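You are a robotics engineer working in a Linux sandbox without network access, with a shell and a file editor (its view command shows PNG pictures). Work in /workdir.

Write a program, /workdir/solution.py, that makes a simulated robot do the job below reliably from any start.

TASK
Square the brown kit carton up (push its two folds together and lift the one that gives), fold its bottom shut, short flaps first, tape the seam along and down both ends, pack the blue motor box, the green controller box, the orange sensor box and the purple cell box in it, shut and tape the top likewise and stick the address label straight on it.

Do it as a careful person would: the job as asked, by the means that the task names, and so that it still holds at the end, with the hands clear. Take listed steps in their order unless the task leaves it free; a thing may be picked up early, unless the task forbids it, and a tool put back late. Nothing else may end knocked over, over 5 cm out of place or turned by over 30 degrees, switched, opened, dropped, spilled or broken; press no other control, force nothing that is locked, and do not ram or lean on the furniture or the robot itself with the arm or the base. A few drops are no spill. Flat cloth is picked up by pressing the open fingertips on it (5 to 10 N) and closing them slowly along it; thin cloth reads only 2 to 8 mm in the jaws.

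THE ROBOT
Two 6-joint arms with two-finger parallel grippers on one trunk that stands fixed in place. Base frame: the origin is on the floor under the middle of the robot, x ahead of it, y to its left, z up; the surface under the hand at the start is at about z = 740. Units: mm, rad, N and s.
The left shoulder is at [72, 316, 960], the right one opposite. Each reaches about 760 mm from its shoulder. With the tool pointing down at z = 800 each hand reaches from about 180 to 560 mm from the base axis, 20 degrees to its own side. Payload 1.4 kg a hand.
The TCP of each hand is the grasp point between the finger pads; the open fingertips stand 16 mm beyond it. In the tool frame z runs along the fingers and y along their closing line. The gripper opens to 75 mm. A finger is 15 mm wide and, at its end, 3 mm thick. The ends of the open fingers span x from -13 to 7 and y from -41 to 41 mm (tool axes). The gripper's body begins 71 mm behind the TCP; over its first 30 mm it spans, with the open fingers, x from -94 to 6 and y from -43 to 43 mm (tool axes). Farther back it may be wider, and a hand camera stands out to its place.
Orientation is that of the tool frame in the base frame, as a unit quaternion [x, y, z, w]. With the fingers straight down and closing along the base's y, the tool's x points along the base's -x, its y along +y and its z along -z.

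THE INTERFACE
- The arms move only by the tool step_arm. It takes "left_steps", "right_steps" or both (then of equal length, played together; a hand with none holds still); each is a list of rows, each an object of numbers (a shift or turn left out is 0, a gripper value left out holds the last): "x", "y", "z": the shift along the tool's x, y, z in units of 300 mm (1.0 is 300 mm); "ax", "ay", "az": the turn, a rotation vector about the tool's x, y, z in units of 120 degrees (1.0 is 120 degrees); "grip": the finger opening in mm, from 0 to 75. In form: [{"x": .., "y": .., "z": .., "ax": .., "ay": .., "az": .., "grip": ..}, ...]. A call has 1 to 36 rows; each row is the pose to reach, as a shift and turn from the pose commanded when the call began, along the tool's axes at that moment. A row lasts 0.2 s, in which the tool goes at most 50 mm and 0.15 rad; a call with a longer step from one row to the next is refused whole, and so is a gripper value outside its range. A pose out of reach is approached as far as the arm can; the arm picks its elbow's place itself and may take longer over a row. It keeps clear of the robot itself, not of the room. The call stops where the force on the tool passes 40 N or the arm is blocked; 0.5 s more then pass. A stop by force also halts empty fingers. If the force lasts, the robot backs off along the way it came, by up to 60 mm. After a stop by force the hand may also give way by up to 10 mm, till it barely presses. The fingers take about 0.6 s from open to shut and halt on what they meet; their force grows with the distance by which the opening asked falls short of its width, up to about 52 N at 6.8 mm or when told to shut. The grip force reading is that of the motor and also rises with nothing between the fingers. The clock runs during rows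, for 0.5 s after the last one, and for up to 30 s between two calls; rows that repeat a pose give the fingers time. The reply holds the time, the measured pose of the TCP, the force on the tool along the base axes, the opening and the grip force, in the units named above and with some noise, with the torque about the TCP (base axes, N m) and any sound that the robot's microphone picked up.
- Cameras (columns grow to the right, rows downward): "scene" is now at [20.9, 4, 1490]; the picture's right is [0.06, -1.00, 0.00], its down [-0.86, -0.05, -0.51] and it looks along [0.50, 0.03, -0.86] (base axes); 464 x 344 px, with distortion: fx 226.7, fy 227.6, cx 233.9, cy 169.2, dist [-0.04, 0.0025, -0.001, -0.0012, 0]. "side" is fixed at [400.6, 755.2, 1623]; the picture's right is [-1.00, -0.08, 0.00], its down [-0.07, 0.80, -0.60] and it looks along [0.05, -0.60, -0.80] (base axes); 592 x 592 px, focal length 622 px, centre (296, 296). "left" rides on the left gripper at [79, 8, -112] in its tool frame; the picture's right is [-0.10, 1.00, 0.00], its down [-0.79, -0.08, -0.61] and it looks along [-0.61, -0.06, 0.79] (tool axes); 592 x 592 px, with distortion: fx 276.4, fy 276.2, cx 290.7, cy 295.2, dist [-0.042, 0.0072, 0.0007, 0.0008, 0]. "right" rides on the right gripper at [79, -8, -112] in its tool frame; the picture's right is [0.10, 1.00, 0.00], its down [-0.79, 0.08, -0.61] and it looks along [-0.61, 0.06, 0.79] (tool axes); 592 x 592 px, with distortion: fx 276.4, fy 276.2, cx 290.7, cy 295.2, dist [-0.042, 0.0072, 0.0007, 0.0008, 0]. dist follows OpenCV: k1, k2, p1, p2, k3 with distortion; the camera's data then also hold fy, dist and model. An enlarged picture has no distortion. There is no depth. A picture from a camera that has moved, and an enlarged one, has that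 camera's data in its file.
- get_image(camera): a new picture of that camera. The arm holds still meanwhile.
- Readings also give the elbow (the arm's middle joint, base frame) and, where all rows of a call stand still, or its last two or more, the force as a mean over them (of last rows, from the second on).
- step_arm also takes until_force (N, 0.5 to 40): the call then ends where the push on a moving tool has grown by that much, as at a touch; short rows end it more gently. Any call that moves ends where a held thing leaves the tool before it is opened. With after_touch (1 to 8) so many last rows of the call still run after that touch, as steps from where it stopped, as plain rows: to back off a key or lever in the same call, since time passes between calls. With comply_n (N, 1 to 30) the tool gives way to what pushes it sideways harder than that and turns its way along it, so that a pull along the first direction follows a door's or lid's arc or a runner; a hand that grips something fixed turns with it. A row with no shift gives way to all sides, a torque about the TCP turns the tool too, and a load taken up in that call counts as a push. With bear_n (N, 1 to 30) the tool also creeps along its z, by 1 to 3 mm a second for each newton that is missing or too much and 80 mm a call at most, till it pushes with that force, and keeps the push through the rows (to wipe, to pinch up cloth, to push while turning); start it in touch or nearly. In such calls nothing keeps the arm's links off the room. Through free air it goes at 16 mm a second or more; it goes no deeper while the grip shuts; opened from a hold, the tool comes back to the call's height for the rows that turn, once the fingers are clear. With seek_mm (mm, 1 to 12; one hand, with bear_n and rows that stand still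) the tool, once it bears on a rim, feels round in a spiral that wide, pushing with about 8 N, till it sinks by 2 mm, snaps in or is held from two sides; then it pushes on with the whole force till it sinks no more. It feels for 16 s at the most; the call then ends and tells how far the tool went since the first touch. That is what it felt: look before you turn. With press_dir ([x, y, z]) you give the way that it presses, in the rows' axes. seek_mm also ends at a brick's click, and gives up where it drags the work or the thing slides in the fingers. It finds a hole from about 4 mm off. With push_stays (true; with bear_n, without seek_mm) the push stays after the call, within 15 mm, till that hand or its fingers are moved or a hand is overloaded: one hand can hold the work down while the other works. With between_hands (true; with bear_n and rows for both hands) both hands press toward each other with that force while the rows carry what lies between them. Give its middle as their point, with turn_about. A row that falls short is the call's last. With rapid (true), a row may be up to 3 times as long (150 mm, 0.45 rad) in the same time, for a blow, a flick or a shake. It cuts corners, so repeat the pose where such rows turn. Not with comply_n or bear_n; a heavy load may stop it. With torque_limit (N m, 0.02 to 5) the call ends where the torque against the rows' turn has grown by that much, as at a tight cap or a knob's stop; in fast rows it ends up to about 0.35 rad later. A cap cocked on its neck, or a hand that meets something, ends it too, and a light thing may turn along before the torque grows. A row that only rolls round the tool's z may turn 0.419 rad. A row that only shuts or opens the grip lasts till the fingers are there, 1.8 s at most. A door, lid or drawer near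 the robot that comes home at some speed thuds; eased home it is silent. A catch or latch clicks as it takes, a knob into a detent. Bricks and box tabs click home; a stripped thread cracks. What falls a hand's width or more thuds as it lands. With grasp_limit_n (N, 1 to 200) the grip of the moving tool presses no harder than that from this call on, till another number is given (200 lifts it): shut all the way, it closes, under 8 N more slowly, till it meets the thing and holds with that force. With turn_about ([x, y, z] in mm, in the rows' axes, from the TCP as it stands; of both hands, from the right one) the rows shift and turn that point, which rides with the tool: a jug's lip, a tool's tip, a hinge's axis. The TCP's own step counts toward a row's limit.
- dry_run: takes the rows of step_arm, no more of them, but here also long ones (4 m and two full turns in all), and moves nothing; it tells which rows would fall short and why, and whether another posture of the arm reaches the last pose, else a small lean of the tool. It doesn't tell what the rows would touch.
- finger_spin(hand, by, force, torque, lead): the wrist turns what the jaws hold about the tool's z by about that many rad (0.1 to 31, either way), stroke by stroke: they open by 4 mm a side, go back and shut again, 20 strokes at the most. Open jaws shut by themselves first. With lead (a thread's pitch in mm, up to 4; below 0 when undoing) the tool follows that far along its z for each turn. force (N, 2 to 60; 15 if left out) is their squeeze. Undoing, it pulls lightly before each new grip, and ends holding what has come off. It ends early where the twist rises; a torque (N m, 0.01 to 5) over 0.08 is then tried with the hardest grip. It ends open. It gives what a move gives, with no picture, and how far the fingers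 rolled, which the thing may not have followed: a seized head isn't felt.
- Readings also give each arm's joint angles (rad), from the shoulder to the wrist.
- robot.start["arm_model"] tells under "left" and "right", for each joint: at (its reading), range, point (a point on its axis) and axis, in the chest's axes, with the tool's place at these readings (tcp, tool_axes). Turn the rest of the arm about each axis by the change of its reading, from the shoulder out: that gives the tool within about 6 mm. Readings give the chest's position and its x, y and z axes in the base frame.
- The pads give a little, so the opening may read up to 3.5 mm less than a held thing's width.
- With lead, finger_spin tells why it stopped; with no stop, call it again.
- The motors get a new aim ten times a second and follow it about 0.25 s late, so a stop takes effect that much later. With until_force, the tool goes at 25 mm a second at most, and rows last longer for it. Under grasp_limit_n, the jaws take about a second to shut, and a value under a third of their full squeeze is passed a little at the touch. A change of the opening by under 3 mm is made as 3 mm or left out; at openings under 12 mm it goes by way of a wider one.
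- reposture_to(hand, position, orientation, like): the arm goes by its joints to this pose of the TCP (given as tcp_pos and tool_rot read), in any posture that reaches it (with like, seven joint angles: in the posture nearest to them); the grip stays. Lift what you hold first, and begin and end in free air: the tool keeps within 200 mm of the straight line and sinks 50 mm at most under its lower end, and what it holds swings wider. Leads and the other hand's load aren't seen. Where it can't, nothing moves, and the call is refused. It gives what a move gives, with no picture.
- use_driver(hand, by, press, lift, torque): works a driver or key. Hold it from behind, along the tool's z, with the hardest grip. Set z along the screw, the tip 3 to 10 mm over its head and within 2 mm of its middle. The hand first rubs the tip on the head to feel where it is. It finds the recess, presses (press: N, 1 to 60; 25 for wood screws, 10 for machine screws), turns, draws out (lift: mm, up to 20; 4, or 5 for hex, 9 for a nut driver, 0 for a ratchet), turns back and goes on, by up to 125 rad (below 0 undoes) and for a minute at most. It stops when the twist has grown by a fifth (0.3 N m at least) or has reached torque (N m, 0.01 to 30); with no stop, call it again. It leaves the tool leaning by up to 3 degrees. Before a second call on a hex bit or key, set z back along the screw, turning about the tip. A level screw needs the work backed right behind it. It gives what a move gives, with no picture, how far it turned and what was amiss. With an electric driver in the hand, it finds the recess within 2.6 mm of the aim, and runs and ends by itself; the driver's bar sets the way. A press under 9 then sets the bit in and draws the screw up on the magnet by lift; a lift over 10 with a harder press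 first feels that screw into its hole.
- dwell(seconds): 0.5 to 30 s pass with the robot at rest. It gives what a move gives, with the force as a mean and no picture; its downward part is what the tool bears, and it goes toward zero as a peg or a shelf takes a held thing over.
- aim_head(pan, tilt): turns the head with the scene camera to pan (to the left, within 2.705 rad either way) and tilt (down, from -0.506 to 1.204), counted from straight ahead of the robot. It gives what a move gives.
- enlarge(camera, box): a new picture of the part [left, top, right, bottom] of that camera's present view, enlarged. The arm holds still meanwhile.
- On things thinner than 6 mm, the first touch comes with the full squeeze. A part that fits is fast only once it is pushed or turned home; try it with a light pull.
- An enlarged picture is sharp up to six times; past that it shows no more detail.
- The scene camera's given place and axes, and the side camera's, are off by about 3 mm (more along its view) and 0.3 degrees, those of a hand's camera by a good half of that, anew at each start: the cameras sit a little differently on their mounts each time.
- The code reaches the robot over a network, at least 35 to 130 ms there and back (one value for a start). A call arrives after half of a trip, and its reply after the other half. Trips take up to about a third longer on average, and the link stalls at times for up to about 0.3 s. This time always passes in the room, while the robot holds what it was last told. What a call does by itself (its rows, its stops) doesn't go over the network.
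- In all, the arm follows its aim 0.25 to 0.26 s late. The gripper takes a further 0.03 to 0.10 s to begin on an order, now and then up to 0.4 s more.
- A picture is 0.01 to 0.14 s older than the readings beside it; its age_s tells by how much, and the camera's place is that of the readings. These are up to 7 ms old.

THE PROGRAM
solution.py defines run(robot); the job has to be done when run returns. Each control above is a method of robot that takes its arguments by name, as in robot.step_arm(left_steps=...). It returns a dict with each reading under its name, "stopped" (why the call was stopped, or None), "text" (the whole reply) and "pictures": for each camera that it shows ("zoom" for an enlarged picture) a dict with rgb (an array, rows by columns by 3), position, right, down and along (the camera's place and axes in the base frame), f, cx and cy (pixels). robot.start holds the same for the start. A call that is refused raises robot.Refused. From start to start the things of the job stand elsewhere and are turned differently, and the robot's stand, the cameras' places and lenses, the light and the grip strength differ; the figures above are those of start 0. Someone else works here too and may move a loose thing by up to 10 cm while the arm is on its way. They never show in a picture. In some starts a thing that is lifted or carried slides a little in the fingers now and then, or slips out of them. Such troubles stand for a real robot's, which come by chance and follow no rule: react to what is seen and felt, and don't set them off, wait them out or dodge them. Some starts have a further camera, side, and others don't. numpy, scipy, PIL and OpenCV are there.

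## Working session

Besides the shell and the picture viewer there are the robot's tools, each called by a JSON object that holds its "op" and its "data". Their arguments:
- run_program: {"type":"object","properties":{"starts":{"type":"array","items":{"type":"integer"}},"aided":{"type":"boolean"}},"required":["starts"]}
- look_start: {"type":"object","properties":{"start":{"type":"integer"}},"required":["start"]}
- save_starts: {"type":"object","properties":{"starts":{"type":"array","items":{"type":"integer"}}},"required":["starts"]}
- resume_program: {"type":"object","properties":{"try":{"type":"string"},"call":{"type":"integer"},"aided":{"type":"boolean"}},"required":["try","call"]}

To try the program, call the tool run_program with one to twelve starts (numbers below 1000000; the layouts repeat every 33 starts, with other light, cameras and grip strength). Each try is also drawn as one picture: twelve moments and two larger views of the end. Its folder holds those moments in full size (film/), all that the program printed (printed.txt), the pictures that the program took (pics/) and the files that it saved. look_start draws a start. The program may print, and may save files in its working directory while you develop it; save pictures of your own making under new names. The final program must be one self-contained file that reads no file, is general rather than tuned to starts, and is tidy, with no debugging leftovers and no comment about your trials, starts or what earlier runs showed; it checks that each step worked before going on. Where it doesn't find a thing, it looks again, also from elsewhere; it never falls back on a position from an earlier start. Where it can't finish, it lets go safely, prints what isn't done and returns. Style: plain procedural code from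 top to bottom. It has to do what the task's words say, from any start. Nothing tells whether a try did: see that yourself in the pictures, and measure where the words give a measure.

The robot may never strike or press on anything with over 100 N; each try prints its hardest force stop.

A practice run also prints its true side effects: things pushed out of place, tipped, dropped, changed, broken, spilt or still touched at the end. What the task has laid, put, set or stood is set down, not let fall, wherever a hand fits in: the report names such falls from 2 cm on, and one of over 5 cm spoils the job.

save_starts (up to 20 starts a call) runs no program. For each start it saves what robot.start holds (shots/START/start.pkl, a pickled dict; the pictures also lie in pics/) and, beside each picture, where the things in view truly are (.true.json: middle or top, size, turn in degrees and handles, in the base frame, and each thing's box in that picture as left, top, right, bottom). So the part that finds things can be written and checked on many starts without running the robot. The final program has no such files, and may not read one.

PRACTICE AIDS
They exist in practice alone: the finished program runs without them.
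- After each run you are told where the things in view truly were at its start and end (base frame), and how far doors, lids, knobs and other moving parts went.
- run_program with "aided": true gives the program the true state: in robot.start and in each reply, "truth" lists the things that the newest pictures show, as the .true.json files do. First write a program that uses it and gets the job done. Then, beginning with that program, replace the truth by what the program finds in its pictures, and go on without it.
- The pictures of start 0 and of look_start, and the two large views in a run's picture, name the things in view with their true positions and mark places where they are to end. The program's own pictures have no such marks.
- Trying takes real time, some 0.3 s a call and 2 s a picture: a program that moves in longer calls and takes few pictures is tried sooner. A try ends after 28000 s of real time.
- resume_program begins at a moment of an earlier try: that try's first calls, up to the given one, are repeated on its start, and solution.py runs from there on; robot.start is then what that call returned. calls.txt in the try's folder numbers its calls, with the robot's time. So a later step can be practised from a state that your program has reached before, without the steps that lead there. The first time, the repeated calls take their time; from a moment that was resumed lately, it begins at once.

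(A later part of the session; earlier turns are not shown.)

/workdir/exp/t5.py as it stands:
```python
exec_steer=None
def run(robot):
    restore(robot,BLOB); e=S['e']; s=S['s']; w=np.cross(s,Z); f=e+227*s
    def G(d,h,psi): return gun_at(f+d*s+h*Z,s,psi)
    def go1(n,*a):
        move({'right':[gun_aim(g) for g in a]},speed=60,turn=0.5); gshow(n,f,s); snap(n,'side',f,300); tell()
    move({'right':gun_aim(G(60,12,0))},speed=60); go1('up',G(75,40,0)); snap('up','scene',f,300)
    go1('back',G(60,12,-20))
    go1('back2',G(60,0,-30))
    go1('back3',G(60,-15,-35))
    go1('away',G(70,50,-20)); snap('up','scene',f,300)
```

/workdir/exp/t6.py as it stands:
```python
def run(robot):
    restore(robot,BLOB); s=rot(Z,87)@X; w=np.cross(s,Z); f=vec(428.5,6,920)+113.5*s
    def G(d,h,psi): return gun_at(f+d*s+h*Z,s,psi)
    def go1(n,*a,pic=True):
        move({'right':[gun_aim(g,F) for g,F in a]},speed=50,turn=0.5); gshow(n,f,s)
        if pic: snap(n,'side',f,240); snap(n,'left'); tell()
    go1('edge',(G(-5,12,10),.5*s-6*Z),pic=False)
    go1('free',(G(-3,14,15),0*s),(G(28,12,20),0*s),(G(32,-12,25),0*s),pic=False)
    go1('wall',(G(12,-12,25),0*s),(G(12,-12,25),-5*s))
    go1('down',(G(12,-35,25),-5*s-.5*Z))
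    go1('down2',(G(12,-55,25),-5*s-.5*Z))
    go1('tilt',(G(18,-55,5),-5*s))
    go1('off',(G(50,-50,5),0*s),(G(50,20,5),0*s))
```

```bash
cd /workdir && cut -c1-170 runs/105_start326/out.txt; ls runs/105_start326 runs/105_start326/pics | head -40
```

```text
[183] SEEN gun [ 386.  -480.7   72.4] ([387.0, -482.0, 769.0], 72.0, 0)
[186] at gun r tip [ 383.7 -536.8  747.4] off [-1.9  0.7  0.7] roff [ 0.3 -0.  -0.1] F [-0.4  2.9  0.2] w 50.0 m 0.68 
[187] gripped r tip [ 384.8 -537.3  747.5] off [-0.9  0.2  0.8] roff [ 0.2 -0.1 -0.4] F [0.2 0.9 0.7] w 21.8 m 0.68 
in hand [ 0.1 -1.  -1. ] 0.9929104535414358
in hand [ 0.2 -1.5 -2.5] 0.9949681540962863
in hand [ 2.5  1.8 -4.5] 0.9906171969718839
in hand [ 2.3  1.6 -3.3] 0.989550784062437
--- far -10 -100
[195] [-139.5  -58.     3.     0.     0. ] at [-142.3    0.2  -58.5] lean 3 F [-3.7 -1.9 -3.6] L [50.7 24.7  3.5] []
[196] [-125.5  -58.     3.     6.     0. ] at [-125.5   -0.8  -58. ] lean 2 F [-2.5  2.9 -5.1] L [50.3 24.6  4.6] []
[197] [-125.5  -10.     3.     6.     0.8] at [-124.1    1.4  -14.6] lean 2 F [-4.5  1.1 -7.6] L [50.4 24.7  4.6] ['rip']
[198] [-135.5  -10.     3.     0.     0. ] at [-137.9   -1.1   -2.5] lean 4 F [ 0.2 -0.2 -3.6] L [51.5 24.4  2.8] []
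[199] [-105   20   10    0    0] at [-109.3   -1.8   24.5] lean 10 F [-4.2 -2.5 -2.3] L [51.4 24.4  2.7] []
[200] [-105.   12.   10.    0.   -8.] at [-99.    2.4  11. ] lean 8 F [-5.  -2.8  5.7] L [51.2 24.3  2.7] ['rip']
[201] [-75.   12.   10.    1.5  -8. ] at [-56.1   3.4  10.7] lean 7 F [-3.5 -1.4  4. ] L [49.9 24.1  2.8] ['rip']
[202] [-60.   12.   10.    1.5  -8. ] at [-38.2   3.5  10.6] lean 6 F [-2.3 -0.7  3.7] L [49.9 24.1  2.9] ['rip']
[203] [-45.   12.   10.    1.5  -8. ] at [-24.3   3.3  10.6] lean 6 F [-2.4 -1.8  4.2] L [49.9 24.1  2.9] ['rip']
[204] [-30.   12.   10.    1.5  -8. ] at [-10.1   3.2  10.5] lean 6 F [-2.6 -0.4  2.7] L [49.9 24.2  2.9] ['rip']
away
[205] [-35  40  10   0   0] at [-38.4  -1.9  47.7] lean 11 F [ 1.   2.4 -5.2] L [51.7 25.   2.4] []
[206] [-35  65  10   0   0] at [-37.7  -2.6  71.4] lean 11 F [ 2.3  2.  -6.1] L [51.5 24.9  2.7] []
[207] [-35  90  10   0   0] at [-37.3  -2.3  96.4] lean 11 F [ 2.   2.3 -7.9] L [51.5 24.9  2.7] ['snap']
[208] [-35 110  10   0   0] at [-37.5  -1.3 114.6] lean 11 F [-0.4 -0.5 -5.3] L [51.6 24.8  2.7] []
[209] [-153.5   40.     3.     0.     0. ] at [-154.5   -0.2   39.7] lean 3 F [  8.3   3.1 -10.2] L [51.7 25.   2.7] []
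--- far -20 -88
[210] [-139.5  -58.     3.     0.     0. ] at [-143.6    0.6  -58.8] lean 3 F [-6.6 -3.1 -2.6] L [51.7 25.   2.7] []
[211] [-125.5  -58.     3.     6.     0. ] at [-125.1   -1.6  -57.5] lean 3 F [-5.3 -0.1 -4.2] L [50.6 24.7  4.8] []
[212] [-125.5  -20.     3.     6.     0.8] at [-124.3    0.3  -22.4] lean 2 F [-5.   0.5 -7.1] L [50.9 24.8  4.8] ['rip']
[213] [-135.5  -20.     3.     0.     0. ] at [-138.5   -3.1  -12.2] lean 4 F [-6.3 -3.8 -1.7] L [51.  24.3  3. ] ['rip']
[214] [-93  20  10   0   0] at [-98.6  -1.5  23.6] lean 10 F [-3.5 -2.4 -1.5] L [51.1 24.7  2.4] []
[215] [-93  20  10   0   0] at [-97.1  -1.2  22.7] lean 10 F [-1.8 -0.9 -3.9] L [51.1 24.7  2.4] []
[216] [-93.  12.  10.   0.  -8.] at [-85.5   2.7  10.7] lean 8 F [-3.7 -2.   5.7] L [51.  24.7  2.4] ['rip']
[217] [-75.   12.   10.    1.5  -8. ] at [-54.7   1.6  10.8] lean 6 F [-4.3 -2.3  4.4] L [50.1 24.2  3. ] ['rip']
[218] [-60.   12.   10.    1.5  -8. ] at [-36.3   3.   10.4] lean 6 F [-2.5 -2.   4.2] L [50.2 24.4  2.9] ['rip']
[219] [-45.   12.   10.    1.5  -8. ] at [-20.7   3.9  10.4] lean 6 F [-2.1 -1.3  4.3] L [50.2 24.4  2.9] []
[220] [-30.   12.   10.    1.5  -8. ] at [-5.8  4.8 10.5] lean 6 F [-3.5 -0.9  5.1] L [50.2 24.4  2.9] ['rip']
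away
[221] [-35  40  10   0   0] at [-35.   -2.3  47. ] lean 11 F [-1.7 -1.9 -2.8] L [51.9 25.4  2.9] []
[222] [-35  65  10   0   0] at [-36.7  -3.   70.8] lean 11 F [ 2.9  2.1 -6.9] L [51.9 25.4  2.9] []
[223] [-35  90  10   0   0] at [-35.2  -2.   96.1] lean 11 F [ 3.7  4.3 -8.5] L [51.9 25.4  2.9] ['snap']
[224] [-35 110  10   0   0] at [-36.4  -2.2 115.9] lean 11 F [ 0.9  0.8 -5.3] L [51.9 25.4  2.9] []
[225] [-153.5   40.     3.     0.     0. ] at [-154.    -1.6   40.2] lean 3 F [-3.1 -2.2 -3.5] L [51.8 25.5  2.9] []
--- far -30 -88
[226] [-139.5  -58.     3.     0.     0. ] at [-143.3   -0.1  -59.9] lean 3 F [-5.3 -2.4 -1.9] L [51.8 25.5  2.9] []
[227] [-125.5  -58.     3.     6.     0. ] at [-125.3   -2.   -55.9] lean 3 F [-6.9 -0.5 -3.8] L [50.8 24.5  3.8] []
[228] [-125.5  -30.     3.     6.     0.8] at [-124.8    2.7  -32.3] lean 2 F [-11.4  -2.5  -5.1] L [50.9 24.7  4. ] ['rip']
[229] [-135.5  -30.     3.     0.     0. ] at [-137.1   -2.   -24. ] lean 4 F [ 7.7  4.1 -7.6] L [49.8 24.   2.9] []
[230] [-93  20  10   0   0] at [-97.9  -2.8  24.3] lean 10 F [-3.7 -2.7 -2.1] L [50.4 24.9  3.1] []
[231] [-93.  12.  10.   0.  -8.] at [-86.5   4.1  10.6] lean 8 F [-2.4 -2.   4. ] L [50.3 24.8  3. ] ['rip']
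[232] [-75.   12.   10.    1.5  -8. ] at [-58.2   3.1  10.9] lean 7 F [-3.1 -1.9  4.2] L [50.9 24.3  3.1] ['rip']
[233] [-60.   12.   10.    1.5  -8. ] at [-37.5   3.   10.5] lean 6 F [-2.6 -1.5  4.8] L [50.7 24.2  3.5] ['rip']
[234] [-45.   12.   10.    1.5  -8. ] at [-22.3   4.6  10.6] lean 6 F [-1.7 -0.8  3.6] L [50.7 24.2  3.5] []
[235] [-30.   12.   10.    1.5  -8. ] at [-7.9  3.8 10.7] lean 6 F [-3.6 -2.1  5.8] L [50.7 24.2  3.5] ['rip']
away
[236] [-35  40  10   0   0] at [-36.1  -2.8  45.5] lean 11 F [ 2.9  3.8 -8.3] L [51.6 25.7  2.8] []
[237] [-35  65  10   0   0] at [-36.3  -2.   70.8] lean 11 F [ 1.8  1.5 -5.8] L [51.6 25.7  2.8] []
[238] [-35  90  10   0   0] at [-36.5  -1.5  96.8] lean 11 F [-2.5 -0.6 -3.2] L [51.7 25.6  2.8] ['snap']
[239] [-35 110  10   0   0] at [-37.1  -1.6 116.4] lean 11 F [ 3.2  2.4 -7.8] L [51.6 25.7  2.8] []
[240] [-153.5   40.     3.     0.     0. ] at [-157.2   -1.8   38.8] lean 4 F [ 7.   4.2 -9.7] L [51.6 25.7  2.8] []
--- far -20 -75
[241] [-139.5  -58.     3.     0.     0. ] at [-143.4    0.4  -56.9] lean 3 F [-7.2 -5.1 -2. ] L [51.7 25.8  2.8] []
[242] [-125.5  -58.     3.     6.     0. ] at [-125.2   -2.3  -57.2] lean 3 F [-6.4  1.1 -4.3] L [50.5 24.3  4.4] []
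[243] [-125.5  -20.     3.     6.     0.8] at [-124.2    0.6  -23.6] lean 2 F [-6.2 -1.4 -3.7] L [50.5 24.4  4.6] ['rip']
[244] [-135.5  -20.     3.     0.     0. ] at [-136.1   -0.6  -14.2] lean 4 F [ 6.4  4.3 -7.4] L [50.1 24.5  3.6] []
[245] [-80  20  10   0   0] at [-83.9  -2.3  23.8] lean 10 F [-3.1 -2.3 -1.6] L [50.8 25.2  3.6] []
[246] [-80.  12.  10.   0.  -8.] at [-72.9   4.8  11. ] lean 8 F [-3.9 -2.7  5.3] L [50.6 25.1  3.5] ['snap, rip']
[247] [-60.   12.   10.    1.5  -8. ] at [-41.2   3.2  10.9] lean 7 F [-3.9 -2.2  4.8] L [50.  24.7  4.1] ['rip']
[248] [-45.   12.   10.    1.5  -8. ] at [-23.1   4.3  10.7] lean 6 F [-2.6 -0.1  4.2] L [50.  24.7  4.2] ['rip']
[249] [-30.   12.   10.    1.5  -8. ] at [-11.6   3.9  10.8] lean 7 F [-3.1 -1.4  4.3] L [50.  24.7  4.2] ['rip']
away
[250] [-35  40  10   0   0] at [-35.3  -1.9  45.1] lean 11 F [ 3.2  1.6 -6.4] L [51.5 25.3  3.1] []
[251] [-35  65  10   0   0] at [-35.   -2.2  70.9] lean 11 F [ 1.5  1.7 -7.6] L [51.5 25.3  3.1] []
[252] [-35  90  10   0   0] at [-34.2  -2.6  96.9] lean 11 F [ 2.1  1.4 -8.8] L [51.5 25.3  3.1] ['snap']
[253] [-35 110  10   0   0] at [-35.6  -2.4 116. ] lean 11 F [ 2.5  2.1 -8.8] L [51.5 25.3  3.1] []
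[254] [-153.5   40.     3.     0.     0. ] at [-158.1   -1.9   43.4] lean 4 F [ 9.8  5.4 -9.2] L [51.4 25.3  3.1] []
--- far -10 -100
[255] [-139.5  -58.     3.     0.     0. ] at [-141.7    1.3  -58.5] lean 3 F [ 0.1  0.9 -4.3] L [51.5 25.2  3. ] []
[256] [-125.5  -58.     3.     6.     0. ] at [-125.5   -1.3  -57.5] lean 3 F [-3.5  1.2 -5.3] L [50.5 24.1  4.6] []
[257] [-125.5  -10.     3.     6.     0.8] at [-124.4    2.   -12.3] lean 2 F [-2.2  2.8 -7.4] L [50.6 24.2  4.6] ['rip']
[258] [-135.5  -10.     3.     0.     0. ] at [-138.    -2.8   -3.8] lean 4 F [-5.1 -3.6 -1. ] L [51.2 25.   3. ] []
[259] [-105   20   10    0    0] at [-108.2   -2.8   23.8] lean 10 F [-5.9 -3.5 -0.5] L [51.  25.1  3.2] []
[260] [-105.   12.   10.    0.   -8.] at [-101.8    1.9   10.7] lean 9 F [-2.9 -2.3  6.2] L [50.8 25.2  3. ] ['rip']
[261] [-75.   12.   10.    1.5  -8. ] at [-52.5   3.1  10.7] lean 6 F [-3.5 -1.9  4.4] L [50.5 24.7  3.9] ['rip']
[262] [-60.   12.   10.    1.5  -8. ] at [-35.6   4.1  10.6] lean 6 F [-2.5 -0.9  4. ] L [50.5 24.8  4. ] []
[263] [-45.   12.   10.    1.5  -8. ] at [-22.6   3.5  10.5] lean 6 F [-2.6 -1.4  4.1] L [50.6 24.6  3.8] ['rip']
[264] [-30.   12.   10.    1.5  -8. ] at [-8.3  2.3 10.8] lean 6 F [-1.7 -0.7  4.1] L [50.6 24.6  3.8] ['rip']
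[266] [-30.   12.   10.    0.8  -8. ] at [-7.   2.7 10.5] lean 6 F [-1.2 -1.   4.4] L [-11.2 -49.1   4.7] []
--- round in touch
[267] [88.5 12.  48.   0.8 -7. ] at [92.9  2.2 11.7] lean 47 F [-0.6 -0.2  1.9] L [-11.7 -48.4   4.6] ['rip, rip']
[268] [101.5  12.   49.    0.8  -6. ] at [100.8   2.8  12. ] lean 48 F [-1.6 -2.9  3.6] L [-11.7 -48.4   4.6] ['rip']
[269] [111.5  12.   49.    0.8  -6. ] at [110.3   3.7  11.9] lean 49 F [-0.2  0.7  2. ] L [-11.8 -48.4   4.7] []
[270] [119.5  12.   49.    0.8  -6. ] at [133.1  18.9 -28.7] lean 46 F [ 1.3 -3.5 -3.8] L [-11.9 -48.5   4.6] []
[271] [127.5  12.   49.    0.8  -6. ] at [141.6  29.6 -39.9] lean 46 F [-2.2  0.2 -2.8] L [-11.9 -48.5   4.7] []
[272] [125.5 -18.   49.   -6.    0. ] at [121.7  -0.1  -8.6] lean 50 F [ 5.3 -1.3 -2. ] L [  6.5 -38.    4.2] ['rip']
[273] [125.5 -58.   49.   -6.   -0.8] at [122.8   2.2 -53.3] lean 50 F [ 5.8  0.2 -2.4] L [  6.6 -37.8   4.2] ['rip']
[274] [125.5 -58.   45.   -5.    0. ] at [121.6   0.9 -55.3] lean 46 F [ 5.5 -0.4 -8.7] L [  7.  -37.5   3.7] []
[275] [125.5 -58.   41.   -5.    0. ] at [121.6   0.6 -55.3] lean 42 F [ 5.2  0.9 -5.7] L [  6.8 -37.5   4.2] ['snap']
[276] [165.5  45.   28.    0.    0. ] at [164.7  -4.   49.1] lean 28 F [ 0.5  0.5 -7.5] L [  6.5 -38.3   4.8] []
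--- near 104 -12
[279] [50. 12. 25.  0. -8.] at [55.   2.4 11.3] lean 24 F [-0.5 -2.   3.6] L [  6.4 -38.3   4.8] ['rip']
[280] [104.   12.   35.    1.2  -7. ] at [108.1  -1.6  11.9] lean 34 F [-0.8 -0.7  2.8] L [  6.  -38.6   5. ] ['rip']
[281] [104.   12.   35.    1.2  -7. ] at [108.6  -0.7  11.9] lean 34 F [-0.7  1.  -0.2] L [  5.9 -38.7   5. ] []
[282] [104.   12.   35.    1.2  -7. ] at [107.   -0.2  11.8] lean 34 F [ 0.8 -1.2  0.4] L [  6.  -38.6   5. ] []
[283] [104.  20.  35.   0.   0.] at [103.5  -3.3  21.8] lean 35 F [ 0.7  2.8 -7. ] L [  6.  -39.1   5. ] []
[284] [139.5 -12.   49.    0.   -0.5] at [143.    0.3 -10.9] lean 48 F [-1.7 -1.2 -3. ] L [  6.3 -37.9   4.8] []
[285] [125.5 -12.   49.   -6.    0. ] at [121.1   2.3  -9. ] lean 50 F [ 3.7  0.6 -2.8] L [  5.8 -38.1   4.6] ['rip']
[286] [125.5 -58.   49.   -6.   -0.8] at [121.8   3.3 -57.5] lean 50 F [ 4.7 -0.  -2.1] L [  6.5 -37.1   4.2] ['rip']
[287] [125.5 -58.   45.   -5.    0. ] at [120.7   3.6 -58.1] lean 46 F [ 3.1  0.3 -7.5] L [  6.8 -37.    4.1] []
[288] [125.5 -58.   41.   -5.    0. ] at [121.2   2.4 -58.4] lean 42 F [ 4.9  1.1 -6.7] L [  6.8 -37.    4.1] ['snap']
[289] [165.5  45.   28.    0.    0. ] at [166.   -2.8  47.3] lean 28 F [-0.1 -0.  -8.1] L [  6.1 -38.    4.9] []
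--- near 96 -22
[290] [50. 12. 25.  0. -8.] at [54.1  3.3 10.5] lean 24 F [1.7 1.1 0.9] L [  6.1 -38.    4.9] ['rip']
[291] [96.  12.  35.   1.2 -7. ] at [99.3 -1.3 12.3] lean 34 F [-0.6 -1.   1.7] L [  5.  -38.3   4.7] ['rip']
STOPPED stopped in row 5 (right hand): the arm was blocked; the commanded pose is now the measured one
STOPPED stopped in row 10 (right hand): the arm was blocked; the commanded pose is now the measured one
STOPPED stopped in row 10 (right hand): the arm was blocked; the commanded pose is now the measured one
[301] [139.5 -22.   49.    0.   -0.5] at [142.8   0.1 -23.5] lean 49 F [-0.7 -0.1 -2.3] L [-12.2 -46.9   4.5] []
[302] [125.5 -22.   49.   -6.    0. ] at [120.4   2.6 -19.3] lean 50 F [ 5.1 -0.4 -5.4] L [  5.6 -36.8   3.8] ['rip']
[303] [125.5 -58.   49.   -6.   -0.8] at [121.    3.4 -57.4] lean 50 F [ 6.4 -0.6 -1.1] L [  5.4 -36.9   3.8] ['rip']
[304] [125.5 -58.   45.   -5.    0. ] at [120.    1.6 -59.1] lean 46 F [ 4.7  4.  -6.3] L [  4.7 -38.3   4.3] []
[305] [125.5 -58.   41.   -5.    0. ] at [120.3   1.5 -58.8] lean 42 F [ 5.5 -1.1 -4.7] L [  5.3 -37.2   3.7] ['snap']
[306] [165.5  45.   28.    0.    0. ] at [164.9  -2.6  47.3] lean 29 F [ 0.8 -0.4 -7.2] L [  4.4 -38.3   4.8] []
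--- near 88 -22
[307] [50. 12. 25.  0. -8.] at [55.5  2.5 10.8] lean 24 F [-0.6 -1.6  3.5] L [  4.4 -38.3   4.8] ['rip']
[308] [88.  12.  35.   1.2 -7. ] at [90.6 -0.4 12. ] lean 34 F [ 0.4 -3.7  3.6] L [ -9.5 -44.4   4.7] ['rip']
[309] [88. 20. 35.  0.  0.] at [88.  -2.9 20.4] lean 35 F [-0.2  0.6 -6.7] L [-11.7 -44.9   4.6] []
[310] [139.5 -22.   49.    0.   -0.5] at [141.4  -0.1 -25. ] lean 48 F [-0.6  2.5 -4. ] L [-12.4 -46.    4.2] []
[311] [125.5 -22.   49.   -6.    0. ] at [119.5   2.5 -17.3] lean 50 F [ 5.   1.5 -3.9] L [  6.5 -36.4   3.2] ['rip']
[312] [125.5 -58.   49.   -6.   -0.8] at [120.6   6.2 -56.5] lean 50 F [ 6.5 -0.5 -1.8] L [  6.3 -37.    3.4] ['rip']
[313] [125.5 -58.   45.   -5.    0. ] at [119.6   4.1 -58.4] lean 46 F [ 4.3  0.7 -6.1] L [  5.9 -36.    4.3] []
[314] [125.5 -58.   41.   -5.    0. ] at [118.9   3.8 -57.3] lean 42 F [ 6.1 -0.  -4.8] L [  5.5 -36.6   4.4] ['snap']
[315] [165.5  45.   28.    0.    0. ] at [166.9  -3.9  45.9] lean 28 F [ 0.8  0.6 -7.5] L [ -3.4 -42.    4.7] []
--- near 88 -14
[316] [50. 12. 25.  0. -8.] at [57.4  1.3 10.2] lean 24 F [1.2 2.2 0.2] L [ -3.7 -42.2   4.8] ['rip']
[317] [88.  12.  35.   1.2 -7. ] at [91.2 -2.3 11.7] lean 34 F [-2.   0.5 -0.9] L [-16.3 -49.8   4.6] ['rip']
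[318] [88. 20. 35.  0.  0.] at [87.2 -4.6 21.5] lean 35 F [-1.4  0.8 -5.4] L [-16.8 -49.6   4.7] []
[319] [139.5 -14.   49.    0.   -0.5] at [141.8   0.7 -16.2] lean 48 F [ 0.4 -2.5 -1.8] L [-16.4 -49.    4.7] []
[320] [125.5 -14.   49.   -6.    0. ] at [119.3   2.4 -12.4] lean 50 F [ 3.4 -2.3 -4.2] L [  6.5 -37.4   3.2] ['rip']
[321] [125.5 -58.   49.   -6.   -0.8] at [120.    4.4 -57.7] lean 50 F [ 5.   0.3 -1.2] L [  6.1 -38.    3.3] ['rip']
[322] [125.5 -58.   45.   -5.    0. ] at [118.9   2.5 -60.1] lean 46 F [ 2.2  3.6 -6.6] L [  6.2 -38.3   3.3] []
[323] [125.5 -58.   41.   -5.    0. ] at [118.6   2.7 -58.8] lean 42 F [ 5.6  0.4 -5.1] L [  6.2 -38.1   3.4] ['snap']
[324] [165.5  45.   28.    0.    0. ] at [167.2  -3.9  47.3] lean 28 F [ 1.1  0.1 -6.6] L [  5.3 -38.7   4.6] []
--- near 80 -30
[325] [50. 12. 25.  0. -8.] at [55.4  4.2 10.3] lean 24 F [0.1 1.1 1.6] L [  5.2 -38.7   4.7] ['rip']
[326] [80.  12.  35.   1.2 -7. ] at [82.9 -1.8 11.8] lean 34 F [-1.3 -2.4  1.7] L [ -6.6 -43.5   4.7] ['rip']
[327] [80. 20. 35.  0.  0.] at [78.9 -1.4 18.1] lean 35 F [ 1.1  1.5 -7.3] L [-11.  -45.7   4.7] []
[328] [139.5 -30.   49.    0.   -0.5] at [142.7   0.9 -31.9] lean 48 F [-1.7  2.9 -4. ] L [-12.5 -46.5   4.7] []
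[329] [125.5 -30.   49.   -6.    0. ] at [118.7   3.6 -27.5] lean 50 F [ 3.2  3.3 -5.9] L [  5.5 -37.2   4.1] ['snap, rip']
[330] [125.5 -58.   49.   -6.   -0.8] at [119.    5.  -57.2] lean 50 F [ 5.9 -0.4 -1.2] L [  5.7 -37.3   4.1] ['rip']
[331] [125.5 -58.   45.   -5.    0. ] at [118.    3.2 -58.2] lean 46 F [ 3.8  1.2 -5.2] L [  5.4 -37.5   4.3] []
[332] [125.5 -58.   41.   -5.    0. ] at [118.2   2.6 -58.1] lean 43 F [ 3.7  0.8 -6.7] L [  5.4 -37.5   4.3] ['snap']
[333] [165.5  45.   28.    0.    0. ] at [165.5  -3.8  44.9] lean 28 F [ 0.5  1.3 -7.8] L [  5.5 -38.6   4.8] []
runs/105_start326:
calls.txt
film
film.png
log.txt
out.txt
pics
printed.txt
rec.jsonl
s0278_first.png
solution.py

runs/105_start326/pics:
216_right.json
216_right.png
221_right.json
221_right.png
223_right.json
223_right.png
226_right.json
226_right.png
227_right.json
227_right.png
317_scene.json
317_scene.png
318_zoom.json
318_zoom.png
```

```bash
cd /workdir && cat t5.py t6.py | head -80; grep -n "^\[.*\] \[" runs/099_start307/out.txt | head -24 | cut -c1-220; grep -n "HOLD_DOWN\|^GRIPPING\|^EDGE" src/*.py
```

```text
from t3 import *
for pat in sys.argv[1:]:
    for n,L,H,body in seams(pat):
        if not L: continue
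        j=next((i for i,l in enumerate(L) if l[1][0]>-35),None)
        if j is None: continue
        k=max(i for i,l in enumerate(L) if l[1][0]==-30)
        s=''
        for l in L[:k+1]:
            if l[1][0]<-130: continue
            tag='P' if l[1][3]>3 and l[1][1]<-30 else 'U' if l[1][3]>3 else 'o' if l[1][1]==20 else 'D' if l[1][0]<-35 else 'M'
            s+=f" {tag}({l[2][0]:.0f},{l[2][2]:.0f}){''.join(w[0] for w in l[6]).replace('s','SNAP')}"
        print(n,s,'STOP'*('STOPPED' in body))
from t3 import *
for pat in sys.argv[1:]:
    for n,L,H,body in seams(pat):
        d=f'runs/{n[:3]}_start{n[4:7]}/'
        rows={r['n']:r for r in map(json.loads,open(d+'rec.jsonl'))}
        k=next((i for i,l in enumerate(L) if l[1][3]>3),None)
        if k is None or k+4>len(L): continue
        def car(i):
            t=next((t for t in rows[L[i][0]]['truth'] if t['name']=='brown kit carton'),None)
            return np.array([*t['centre'],t['yaw']]) if t else np.full(4,np.nan)
        c0=car(k-1); u,w=heading(-22)
        def dd(i): d=car(i)-c0; return np.array([-d[:3]@u,-d[:3]@w,d[2],d[3]])
        T=np.array(rows[L[k-1][0]]['left']['T'])
        if n.endswith('-1') or L[k+1][2][0]>-120:
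            print(n,'roller %.0f %.0f'%(L[k][2][0],L[k+1][2][0]),'L',L[k-1][5],'dL',(L[k][5]-L[k-1][5]),'carton',dd(k),dd(k+1),dd(k+3),'F',rows[L[k-1][0]]['left']['F'],'lean %.0f roll %.0f'%(math.degrees(math.acos(-T[2,2])),math.degrees(math.asin(T[2,1]))))
94:[169] [-139.5  -58.     3.     0.     0. ] at [-138.9    0.7  -58.8] lean 3 roll 0 trim [0. 0. 0.] F [-3.1 -2.3 -2.8] L [50.1 24.8  0.5] apart 154 []
95:[170] [-125.5  -58.     3.     6.     0. ] at [-114.     1.2  -57.1] lean 1 roll 0 trim [ 0.  -0.1  0. ] F [-6.4 -0.1 -1. ] L [28.1 15.9  2.1] apart 128 []
96:[171] [-125.5  -18.     3.     6.     0.8] at [-113.8    2.2  -22.9] lean 0 roll 1 trim [ 0.  -0.1  0. ] F [ 0.2  3.4 -7.4] L [26.5 15.1  1.9] apart 121 ['heard: rip']
97:[172] [-99.5  20.   10.    0.8   0. ] at [-89.2  -0.8  21.8] lean 8 roll -0 trim [ 0.  -0.   0.5] F [-3.3 -2.4 -1.4] L [24.7 17.6  0.2] apart 80 []
98:[173] [-99.5  20.   10.    0.8   0. ] at [-95.9  -1.1  21.1] lean 9 roll -0 trim [-0.5 -0.1  0. ] F [-1.3 -0.8 -3.5] L [24.7 17.6  0.2] apart 85 []
100:[177] [-99.5  12.   10.    0.8  -8. ] at [-88.    3.8  10.6] lean 8 roll 0 trim [-0.7 -0.1  0. ] F [-0.4 -0.5  4.6] L [32.8 18.9  0.3] apart 84 []
101:[178] [-99.5  12.   10.    0.8  -8. ] at [-88.8   4.9  10.6] lean 8 roll 1 trim [-1.1 -0.3  0. ] F [-1.9 -2.   5.8] L [33.  19.2  0.2] apart 85 []
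102:[179] [-30.   12.   10.    0.8  -8. ] at [-46.9   4.7  11.2] lean 11 roll 0 trim [-1.5 -0.7  0. ] F [-2.7  1.2  4.3] L [32.9 19.2  0.2] apart 39 []
103:[180] [-30.   12.   10.    0.8  -8. ] at [-34.4  -0.1  11. ] lean 10 roll 0 trim [-0.7 -1.5  0. ] F [0.3 1.1 2.4] L [32.9 19.2  0.2] apart 27 ['heard: snap, rip']
106:[184] [-30.   12.   10.    0.8  -8. ] at [-30.1  -1.3  11. ] lean 10 roll -0 trim [-0.5 -1.6  0. ] F [-0.4  0.   2.9] L [-10.6 -47.3   2.9] apart 19 ['heard: rip']
107:[185] [88.5 12.  30.   0.8 -7. ] at [94.8 -0.9 10.8] lean 29 roll -0 trim [-0.5 -1.6  0. ] F [-0.9  0.8 -0.4] L [-11.  -47.3   2.7] apart 38 ['heard: rip, rip']
108:[186] [139.5 -22.   47.    0.   -0.5] at [141.4 -10.  -13. ] lean 47 roll -2 trim [-0.9 -1.6  0. ] F [ 0.7 -2.3 -1.1] L [-11.4 -48.    3.4] apart 90 ['heard: rip']
109:[187] [139.5 -22.   47.    0.   -0.5] at [140.4  -5.  -18.7] lean 47 roll -1 trim [-0.6 -0.7 -0.2] F [-0.1 -0.9 -5.9] L [-11.2 -47.    3.2] apart 91 []
110:[188] [125.5 -22.   47.   -6.    0. ] at [120.8   1.  -18.6] lean 48 roll -0 trim [ 0.   0.  -0.1] F [ 8.1 -1.8 -1.7] L [ 10.8 -35.2   2. ] apart 73 ['heard: rip']
111:[189] [125.5 -58.   47.   -6.   -0.8] at [121.1   5.7 -57. ] lean 48 roll 1 trim [ 0.   0.  -0.1] F [ 5.6  2.9 -2.9] L [ 10.7 -35.4   2. ] apart 78 ['heard: rip']
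113:[191] [125.5 -58.   41.   -5.    0. ] at [120.5   2.6 -60.6] lean 42 roll 0 trim [ 0.  -0.7 -0.5] F [ 7.3  0.8 -5.7] L [  9.6 -35.7   3. ] apart 70 ['heard: snap']
114:[192] [165.5  45.   28.    0.    0. ] at [165.1  -5.4  46.6] lean 28 roll -1 trim [0. 0. 0.] F [-0.2  0.8 -8.1] L [ -1.4 -40.8   3.2] apart 85 []
164:[('blue ', [429.0, -56.0, 762.0], 165.0, 0), ('green', [252.0, 374.0, 759.0], 86.0, 0), ('orang', [357.0, 274.0, 760.0], 84.0, 0), ('purpl', [359.0, 374.0, 759.0], 95.0, 0)] [423.  -63.7 773.3   1. ]
177:[('blue ', [429.0, -56.0, 762.0], 165.0, 0), ('green', [446.0, 43.0, 759.0], 175.0, 0), ('orang', [357.0, 274.0, 760.0], 84.0, 0), ('purpl', [359.0, 374.0, 759.0], 95.0, 0)] [447.1  29.4 771.4   1. ]
190:[('blue ', [426.0, -56.0, 761.0], 165.0, 0), ('green', [443.0, 44.0, 758.0], 175.0, 0), ('orang', [364.0, -33.0, 760.0], 166.0, 0), ('purpl', [359.0, 374.0, 759.0], 95.0, 0)] [366.  -40.8 760.8   1. ]
203:[('blue ', [425.0, -55.0, 761.0], 165.0, 0), ('green', [442.0, 45.0, 758.0], 175.0, 0), ('orang', [363.0, -32.0, 760.0], 166.0, 0), ('purpl', [380.0, 41.0, 758.0], 166.0, 7)] [381.6  36.  759.9   1. ]
249:[386] [-139.5  -49.     3.     0.     0. ] at [-141.1    1.2  -49.4] lean 3 roll 0 trim [0. 0. 0.] F [-4.  -2.1 -3.1] L [49.7 24.   2. ] apart 158 []
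250:[387] [-125.5  -49.     3.     6.     0. ] at [-126.7   -1.7  -47.1] lean 3 roll -0 trim [ 0.  -0.2 -0.1] F [-6.3 -2.2 -5. ] L [47.5 23.6  2.7] apart 144 ['heard: rip']
251:[388] [-125.5  -18.     3.     6.     0.8] at [-125.8   -1.3  -18.8] lean 3 roll -0 trim [ 0.  -0.2 -0.1] F [-10.7  -3.7  -3.9] L [46.8 23.8  2.9] apart 142 ['heard: rip']
src/flaps.py:5:HOLD_DOWN, GRIPPING = 121.0, -12.0
src/flaps.py:100:    return pressing("left", T, -push * Z, EDGE, HOLD_DOWN)
src/square.py:5:EDGE = vec(6, 0, 16)
src/tape.py:159:                            "left": [pressing("left", finger, 0.8 * s[3] * u - 20 * Z, EDGE, HOLD_DOWN) for s in stops]}, speed=speed, turn=0.5)
```

```bash
cd /workdir && cat src/flaps.py && sed -n 1,400p src/base.py | grep -n "def pressing" -A40
```

```text
# ---------------------------------------------------------------- folding flaps

HOLD_DOWN, GRIPPING = 121.0, -12.0


def on_flap(hinge, inward, angle, R, radius=None):
    """A fingertip on the outside of a flap that is folded in by an angle: the tool's pose, and the ways into and along the flap."""
    a = math.radians(angle)
    along, into = math.cos(a) * Z + math.sin(a) * inward, math.cos(a) * inward - math.sin(a) * Z
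    radius = radius or np.interp(angle, (-45, 0, 35, 60, 90), (75, 57, 62, 60, 54))
    return tip_pose(hinge + radius * along - np.interp(angle, (110, 165), (4, 11)) * into, R), np.array([into, along])


def on_short_flaps(o, u, w, angle):
    return {h: on_flap(o - SIDE[h] * (LONG + CARD) / 2 * u - CARD * Z + 12 * w, SIDE[h] * u, angle,
                       from_side(h, u, np.interp(angle, (110, 165), (30, 11)), 12)) for h in HANDS}


def on_long_flaps(o, u, w, angle):
    R = {"left": rot(Z, 25) @ from_side("left", -w, 55, 0), "right": from_side("right", -w, 50, 0)}
    return {h: on_flap(o - 10 * u + SIDE[h] * (SHORT + CARD) / 2 * w, -SIDE[h] * w, angle, R[h]) for h in HANDS}


def pushing(step, push=0.0, up=0.0):
    return {h: pressing(h, shifted(T, up * Z), push * ways[0]) for h, (T, ways) in step.items()}


def shortfall(hand, T, tip, ways):
    """How far a point of the tool lags behind its place along some ways, in mm and as the pushes in N that would make up for it."""
    lag = ways @ (at(T, tip) - at(where(hand), tip))
    softness = np.array([ways @ (at(pressing(hand, T, way, tip), tip) - at(T, tip)) for way in ways])
    return lag, np.linalg.solve(softness.T, lag)


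def fold(step, angles, push, trim=None):
    """Both hands fold their flaps in, equally hard and as hard as the creases turn out to need; gives that push, or None if they stick.
    With a trim the fingertips are aimed so much farther up their flaps, and a flap counts as stuck once one of them slides down it."""
    slip = dict.fromkeys(HANDS, 0.5)
    for angle in angles:
        share = min(1.0, angle / 15)
        for _ in range(4):
            if move({h: pressing(h, shifted(T, (trim[h] if trim else 0) * ways[1]), vec(share * push, share * slip[h]) @ ways)
                     for h, (T, ways) in step(angle).items()}, speed=110):
                return None
            lags = {h: shortfall(h, T, TIP, ways) for h, (T, ways) in step(angle).items()}
            if DEV.get('film')==2: snap('s','side',vec(420,0,900),420)
            tell('%d %.1f '%(angle,push)+str({h[0]:(lags[h][0].round().tolist(),round(float(slip[h]),1)) for h in HANDS}))
            if angle < 19:
                break
            if push == 13 and sum(lag[0] for lag, _ in lags.values()) > 22:
                return None
            if trim and angle < 60 and max(lag[1] for lag, _ in lags.values()) > 11:
                return None
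            push = float(np.clip(push + 0.4 * sum(need[0] for _, need in lags.values()), 3, 13))
            slip = {h: np.clip(slip[h] + 0.6 * lags[h][1][1], -2, 3) for h in HANDS}
            if max(lag.max() for lag, _ in lags.values()) < (8 if angle < 80 else 12):
                break
    return push


def short_flaps_ease(stance, x):
    steps = [(on_short_flaps(*mouth(stance, x), angle), *how) for angle, *how in ((-35, 0, 50), (-35, 0, 0), (20, 7, 0), (86, 7, 0), (150, 6, 0), (60, 0, 70))]
    return ease_of(by_hand([pushing(step, 0, up) for step, _, up in steps]), 40, pressed=by_hand([pushing(*step) for step in steps]))


def fold_short_flaps(end, seconds):
    """Folds both short flaps well past level and holds them there, so that they spring back to level. Tells whether they went in."""
    stance = S["carton"][0]
    bring_carton(lambda x: short_flaps_ease(stance, x), (410, 390, 430, 370, 450), (-90, -80, -100, -110))
    frame = mouth(*S["carton"])

    def step(angle):
        return on_short_flaps(*frame, angle)

    travel(pushing(step(-35), 0, 50), grips={h: 40 for h in HANDS})
    if not carton_stayed():
        return False
    together([pushing(step(-35)), pushing(step(-12))], speed=100)
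    push = fold(step, (6, 20, 35, 50), 5.5)
    if push:
        together([pushing(step(42)), pushing(step(20))], speed=110)
        move({}, grips={h: 0 for h in HANDS})
        push = fold(step, (50, 68, 86, 105, 125), push)
    if push:
        together([pushing(step(angle), push) for angle in (138, 150)], speed=110); film('deep')
        call("dwell", seconds=seconds)
        together([pushing(step(138)), pushing(step(120)), pushing(step(95)), pushing(step(60), 0, 20), pushing(step(60), 0, 70)], speed=120)
        S["flaps"].update(folded(SHORT_FLAPS, end, 92))
    else:
        back_off()
    find_carton(folds=[] if push else [folded(SHORT_FLAPS, end, 45)]); film('short')
    return bool(push)


def finger_across(o, u, w, beyond, push, up=0.0, along=-45.0, roll=0.0):
    """The left fingers lying nearly flat over the left long flap, their tips so far beyond the seam; they slide easily unless rolled."""
    T = tip_pose(o + along * u - beyond * w + (2 + up) * Z, rot(Z, 25) @ from_side("left", -w, 70, 0) @ rot(Z, roll), EDGE)
    return pressing("left", T, -push * Z, EDGE, HOLD_DOWN)


def long_flaps_ease(stance, x):
    frame = mouth(stance, x)
    steps = [(on_long_flaps(*frame, angle), *how) for angle, *how in ((-28, 0, 40), (-28, 0, 0), (18, 10, 0), (90, 10, 0))]
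    keys, pressed = by_hand([pushing(step, 0, up) for step, _, up in steps]), by_hand([pushing(*step) for step in steps])
    keys["left"].append(finger_across(*frame, -48, 0, 0, 10))
    pressed["left"] += [finger_across(*frame, 24, 20, roll=GRIPPING), finger_across(*frame, -48, 20, 0, 10)]
    return ease_of(keys, 70, pressed=pressed)


def level_fingers(step):
    """Loads the long flaps a little, anew till both fingertips have the same leverage on them, as the carton is pushed over otherwise.
    Gives the trim for that, or None if a hand is stopped."""
    trim = {"left": 0.0, "right": -4.0}
    for first in (-28, 6, 6):
        together([{h: shifted(T, trim[h] * ways[1]) for h, (T, ways) in step(angle).items()} for angle in (first, -10)], speed=100)
        if not fold(step, (6, 18), 7.4, trim):
            return None
        high = {h: -shortfall(h, T, TIP, ways)[0][1] for h, (T, ways) in step(18).items()}
        if abs(high["left"] - high["right"]) < 3.5:
            break
        trim = {h: np.clip(trim[h] + 2 - high[h], -16, 12) for h in HANDS}; print('trim', trim)
    return trim


def fold_long_flaps(end):
    """Folds both long flaps down; the left fingers end across the seam and hold them there. Tells whether that worked."""
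    o, u, w = mouth(*S["carton"])

    def step(angle):
        return on_long_flaps(o, u, w, angle)

    if long_flaps_stand():
        trim = level_fingers(step)
        push = trim and fold(step, (30,), 6.9, trim)
    else:
        together([pushing(step(angle)) for angle in (-28, 0, 30)], speed=100)
        trim, push = None, 4.0
    if push:
        S["flaps"].update(folded(LONG_FLAPS, end, 50))
        push = fold(step, (43, 58, 74, 90), push, trim)
    aside = on_flap(o + 40 * u - (SHORT + CARD) / 2 * w, w, 90, step(90)["right"][0][:3, :3], 50)[0]
    held = (push and not move({"left": finger_across(o, u, w, -28, push + 4), "right": pressing("right", aside, -(push + 2) * Z)}, speed=80)
            and not move({"left": [finger_across(o, u, w, -14, push - 1, 9), finger_across(o, u, w, 24, min(4, push - 3), 17),
                                   finger_across(o, u, w, 24, min(4, push - 3), 17, roll=GRIPPING),
                                   finger_across(o, u, w, 24, min(20, 2 * push + 4), roll=GRIPPING)]}, speed=80))
    tip = at(where("left"), EDGE) - o; show('both'); print('tip',tip@u,tip@w,tip[2])
    if not held or tip @ w > -7 or tip[2] > 12:
        back_off()
        find_carton(folds=[folded(LONG_FLAPS, end, angle) for angle in (0, 20, 50)])
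        return False
    T = where("right")
    move({"right": [T, shifted(T, 25 * Z - 25 * w), shifted(T, 70 * Z - 110 * w)]}, speed=150)
    S["flaps"].update(folded(WALLS, end, 90))
    carton_is(*S["carton"])
    return True
182:def pressing(hand, T, push, point=TIP, most=175.0):
183-    """The pose to command so that the soft arm rests at T while it exerts push (N) at a point of the tool,
184-    or as much of it as the arm allows without taking itself for blocked."""
185-    q = motor_joints(hand, T)[0]
186-    wound = give(hand, q, push, point)
187-    aim = true_pose(hand, q + wound)
188-    far = np.linalg.norm(aim[:3, 3] - T[:3, 3]) + 1e-6
189-    share = min(most / far, WIND_UP / max(WIND_UP, far - WIND_UP_PER_N * np.linalg.norm(push)))
190-    return aim if share >= 1 else true_pose(hand, q + wound * share)
191-
192-
193-def command_for(hand, T):
194-    """The pose to send for the tool to come to T, making up for the weight of what the hand holds."""
195-    q, margin = motor_joints(hand, T)
196-    if margin < -0.08:
197-        raise Trouble(f"the {hand} hand can't reach {T[:3, 3].round()}")
198-    if margin < 0: print('beyond reach',hand,T[:3,3],np.degrees(q))
199-    if hand in S["load"]:
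200-        weight, point = S["load"][hand]
201-        q = q + give(hand, q, weight * Z, point)
202-    return chain(hand, np.clip(q, np.maximum(LOW + 0.005, (-9, -9, FORE_BEND + 0.15, -9, -9, -9)), HIGH - 0.005))[2]
203-
204-
205-# ---------------------------------------------------------------- moving
206-
207-def begin(robot):
208-    S["robot"] = robot
209-    S["reply"] = robot.start
210-    S["error"] = {h: np.zeros(12) for h in HANDS}
211-    S["load"], S["held"], S["taken at"], S["places"], S["flaps"] = {}, {}, {}, {}, {}
212-    S["heard"], S["stopped"] = "", set()
213-    S["things"] = {"table": [(pose([600, 0, TABLE - 50]), vec(450, 900, 50))], "stand": STAND}
214-    S["sent"] = {h: read_pose(h) for h in HANDS}
215-    S["aim"] = {h: where(h) for h in HANDS}
216-
217-
218-def read_pose(hand):
219-    r = S["reply"]
220-    return pose(r[hand + "_tcp_pos"], Rotation.from_quat(r[hand + "_tool_rot"]).as_matrix())
221-
222-
```

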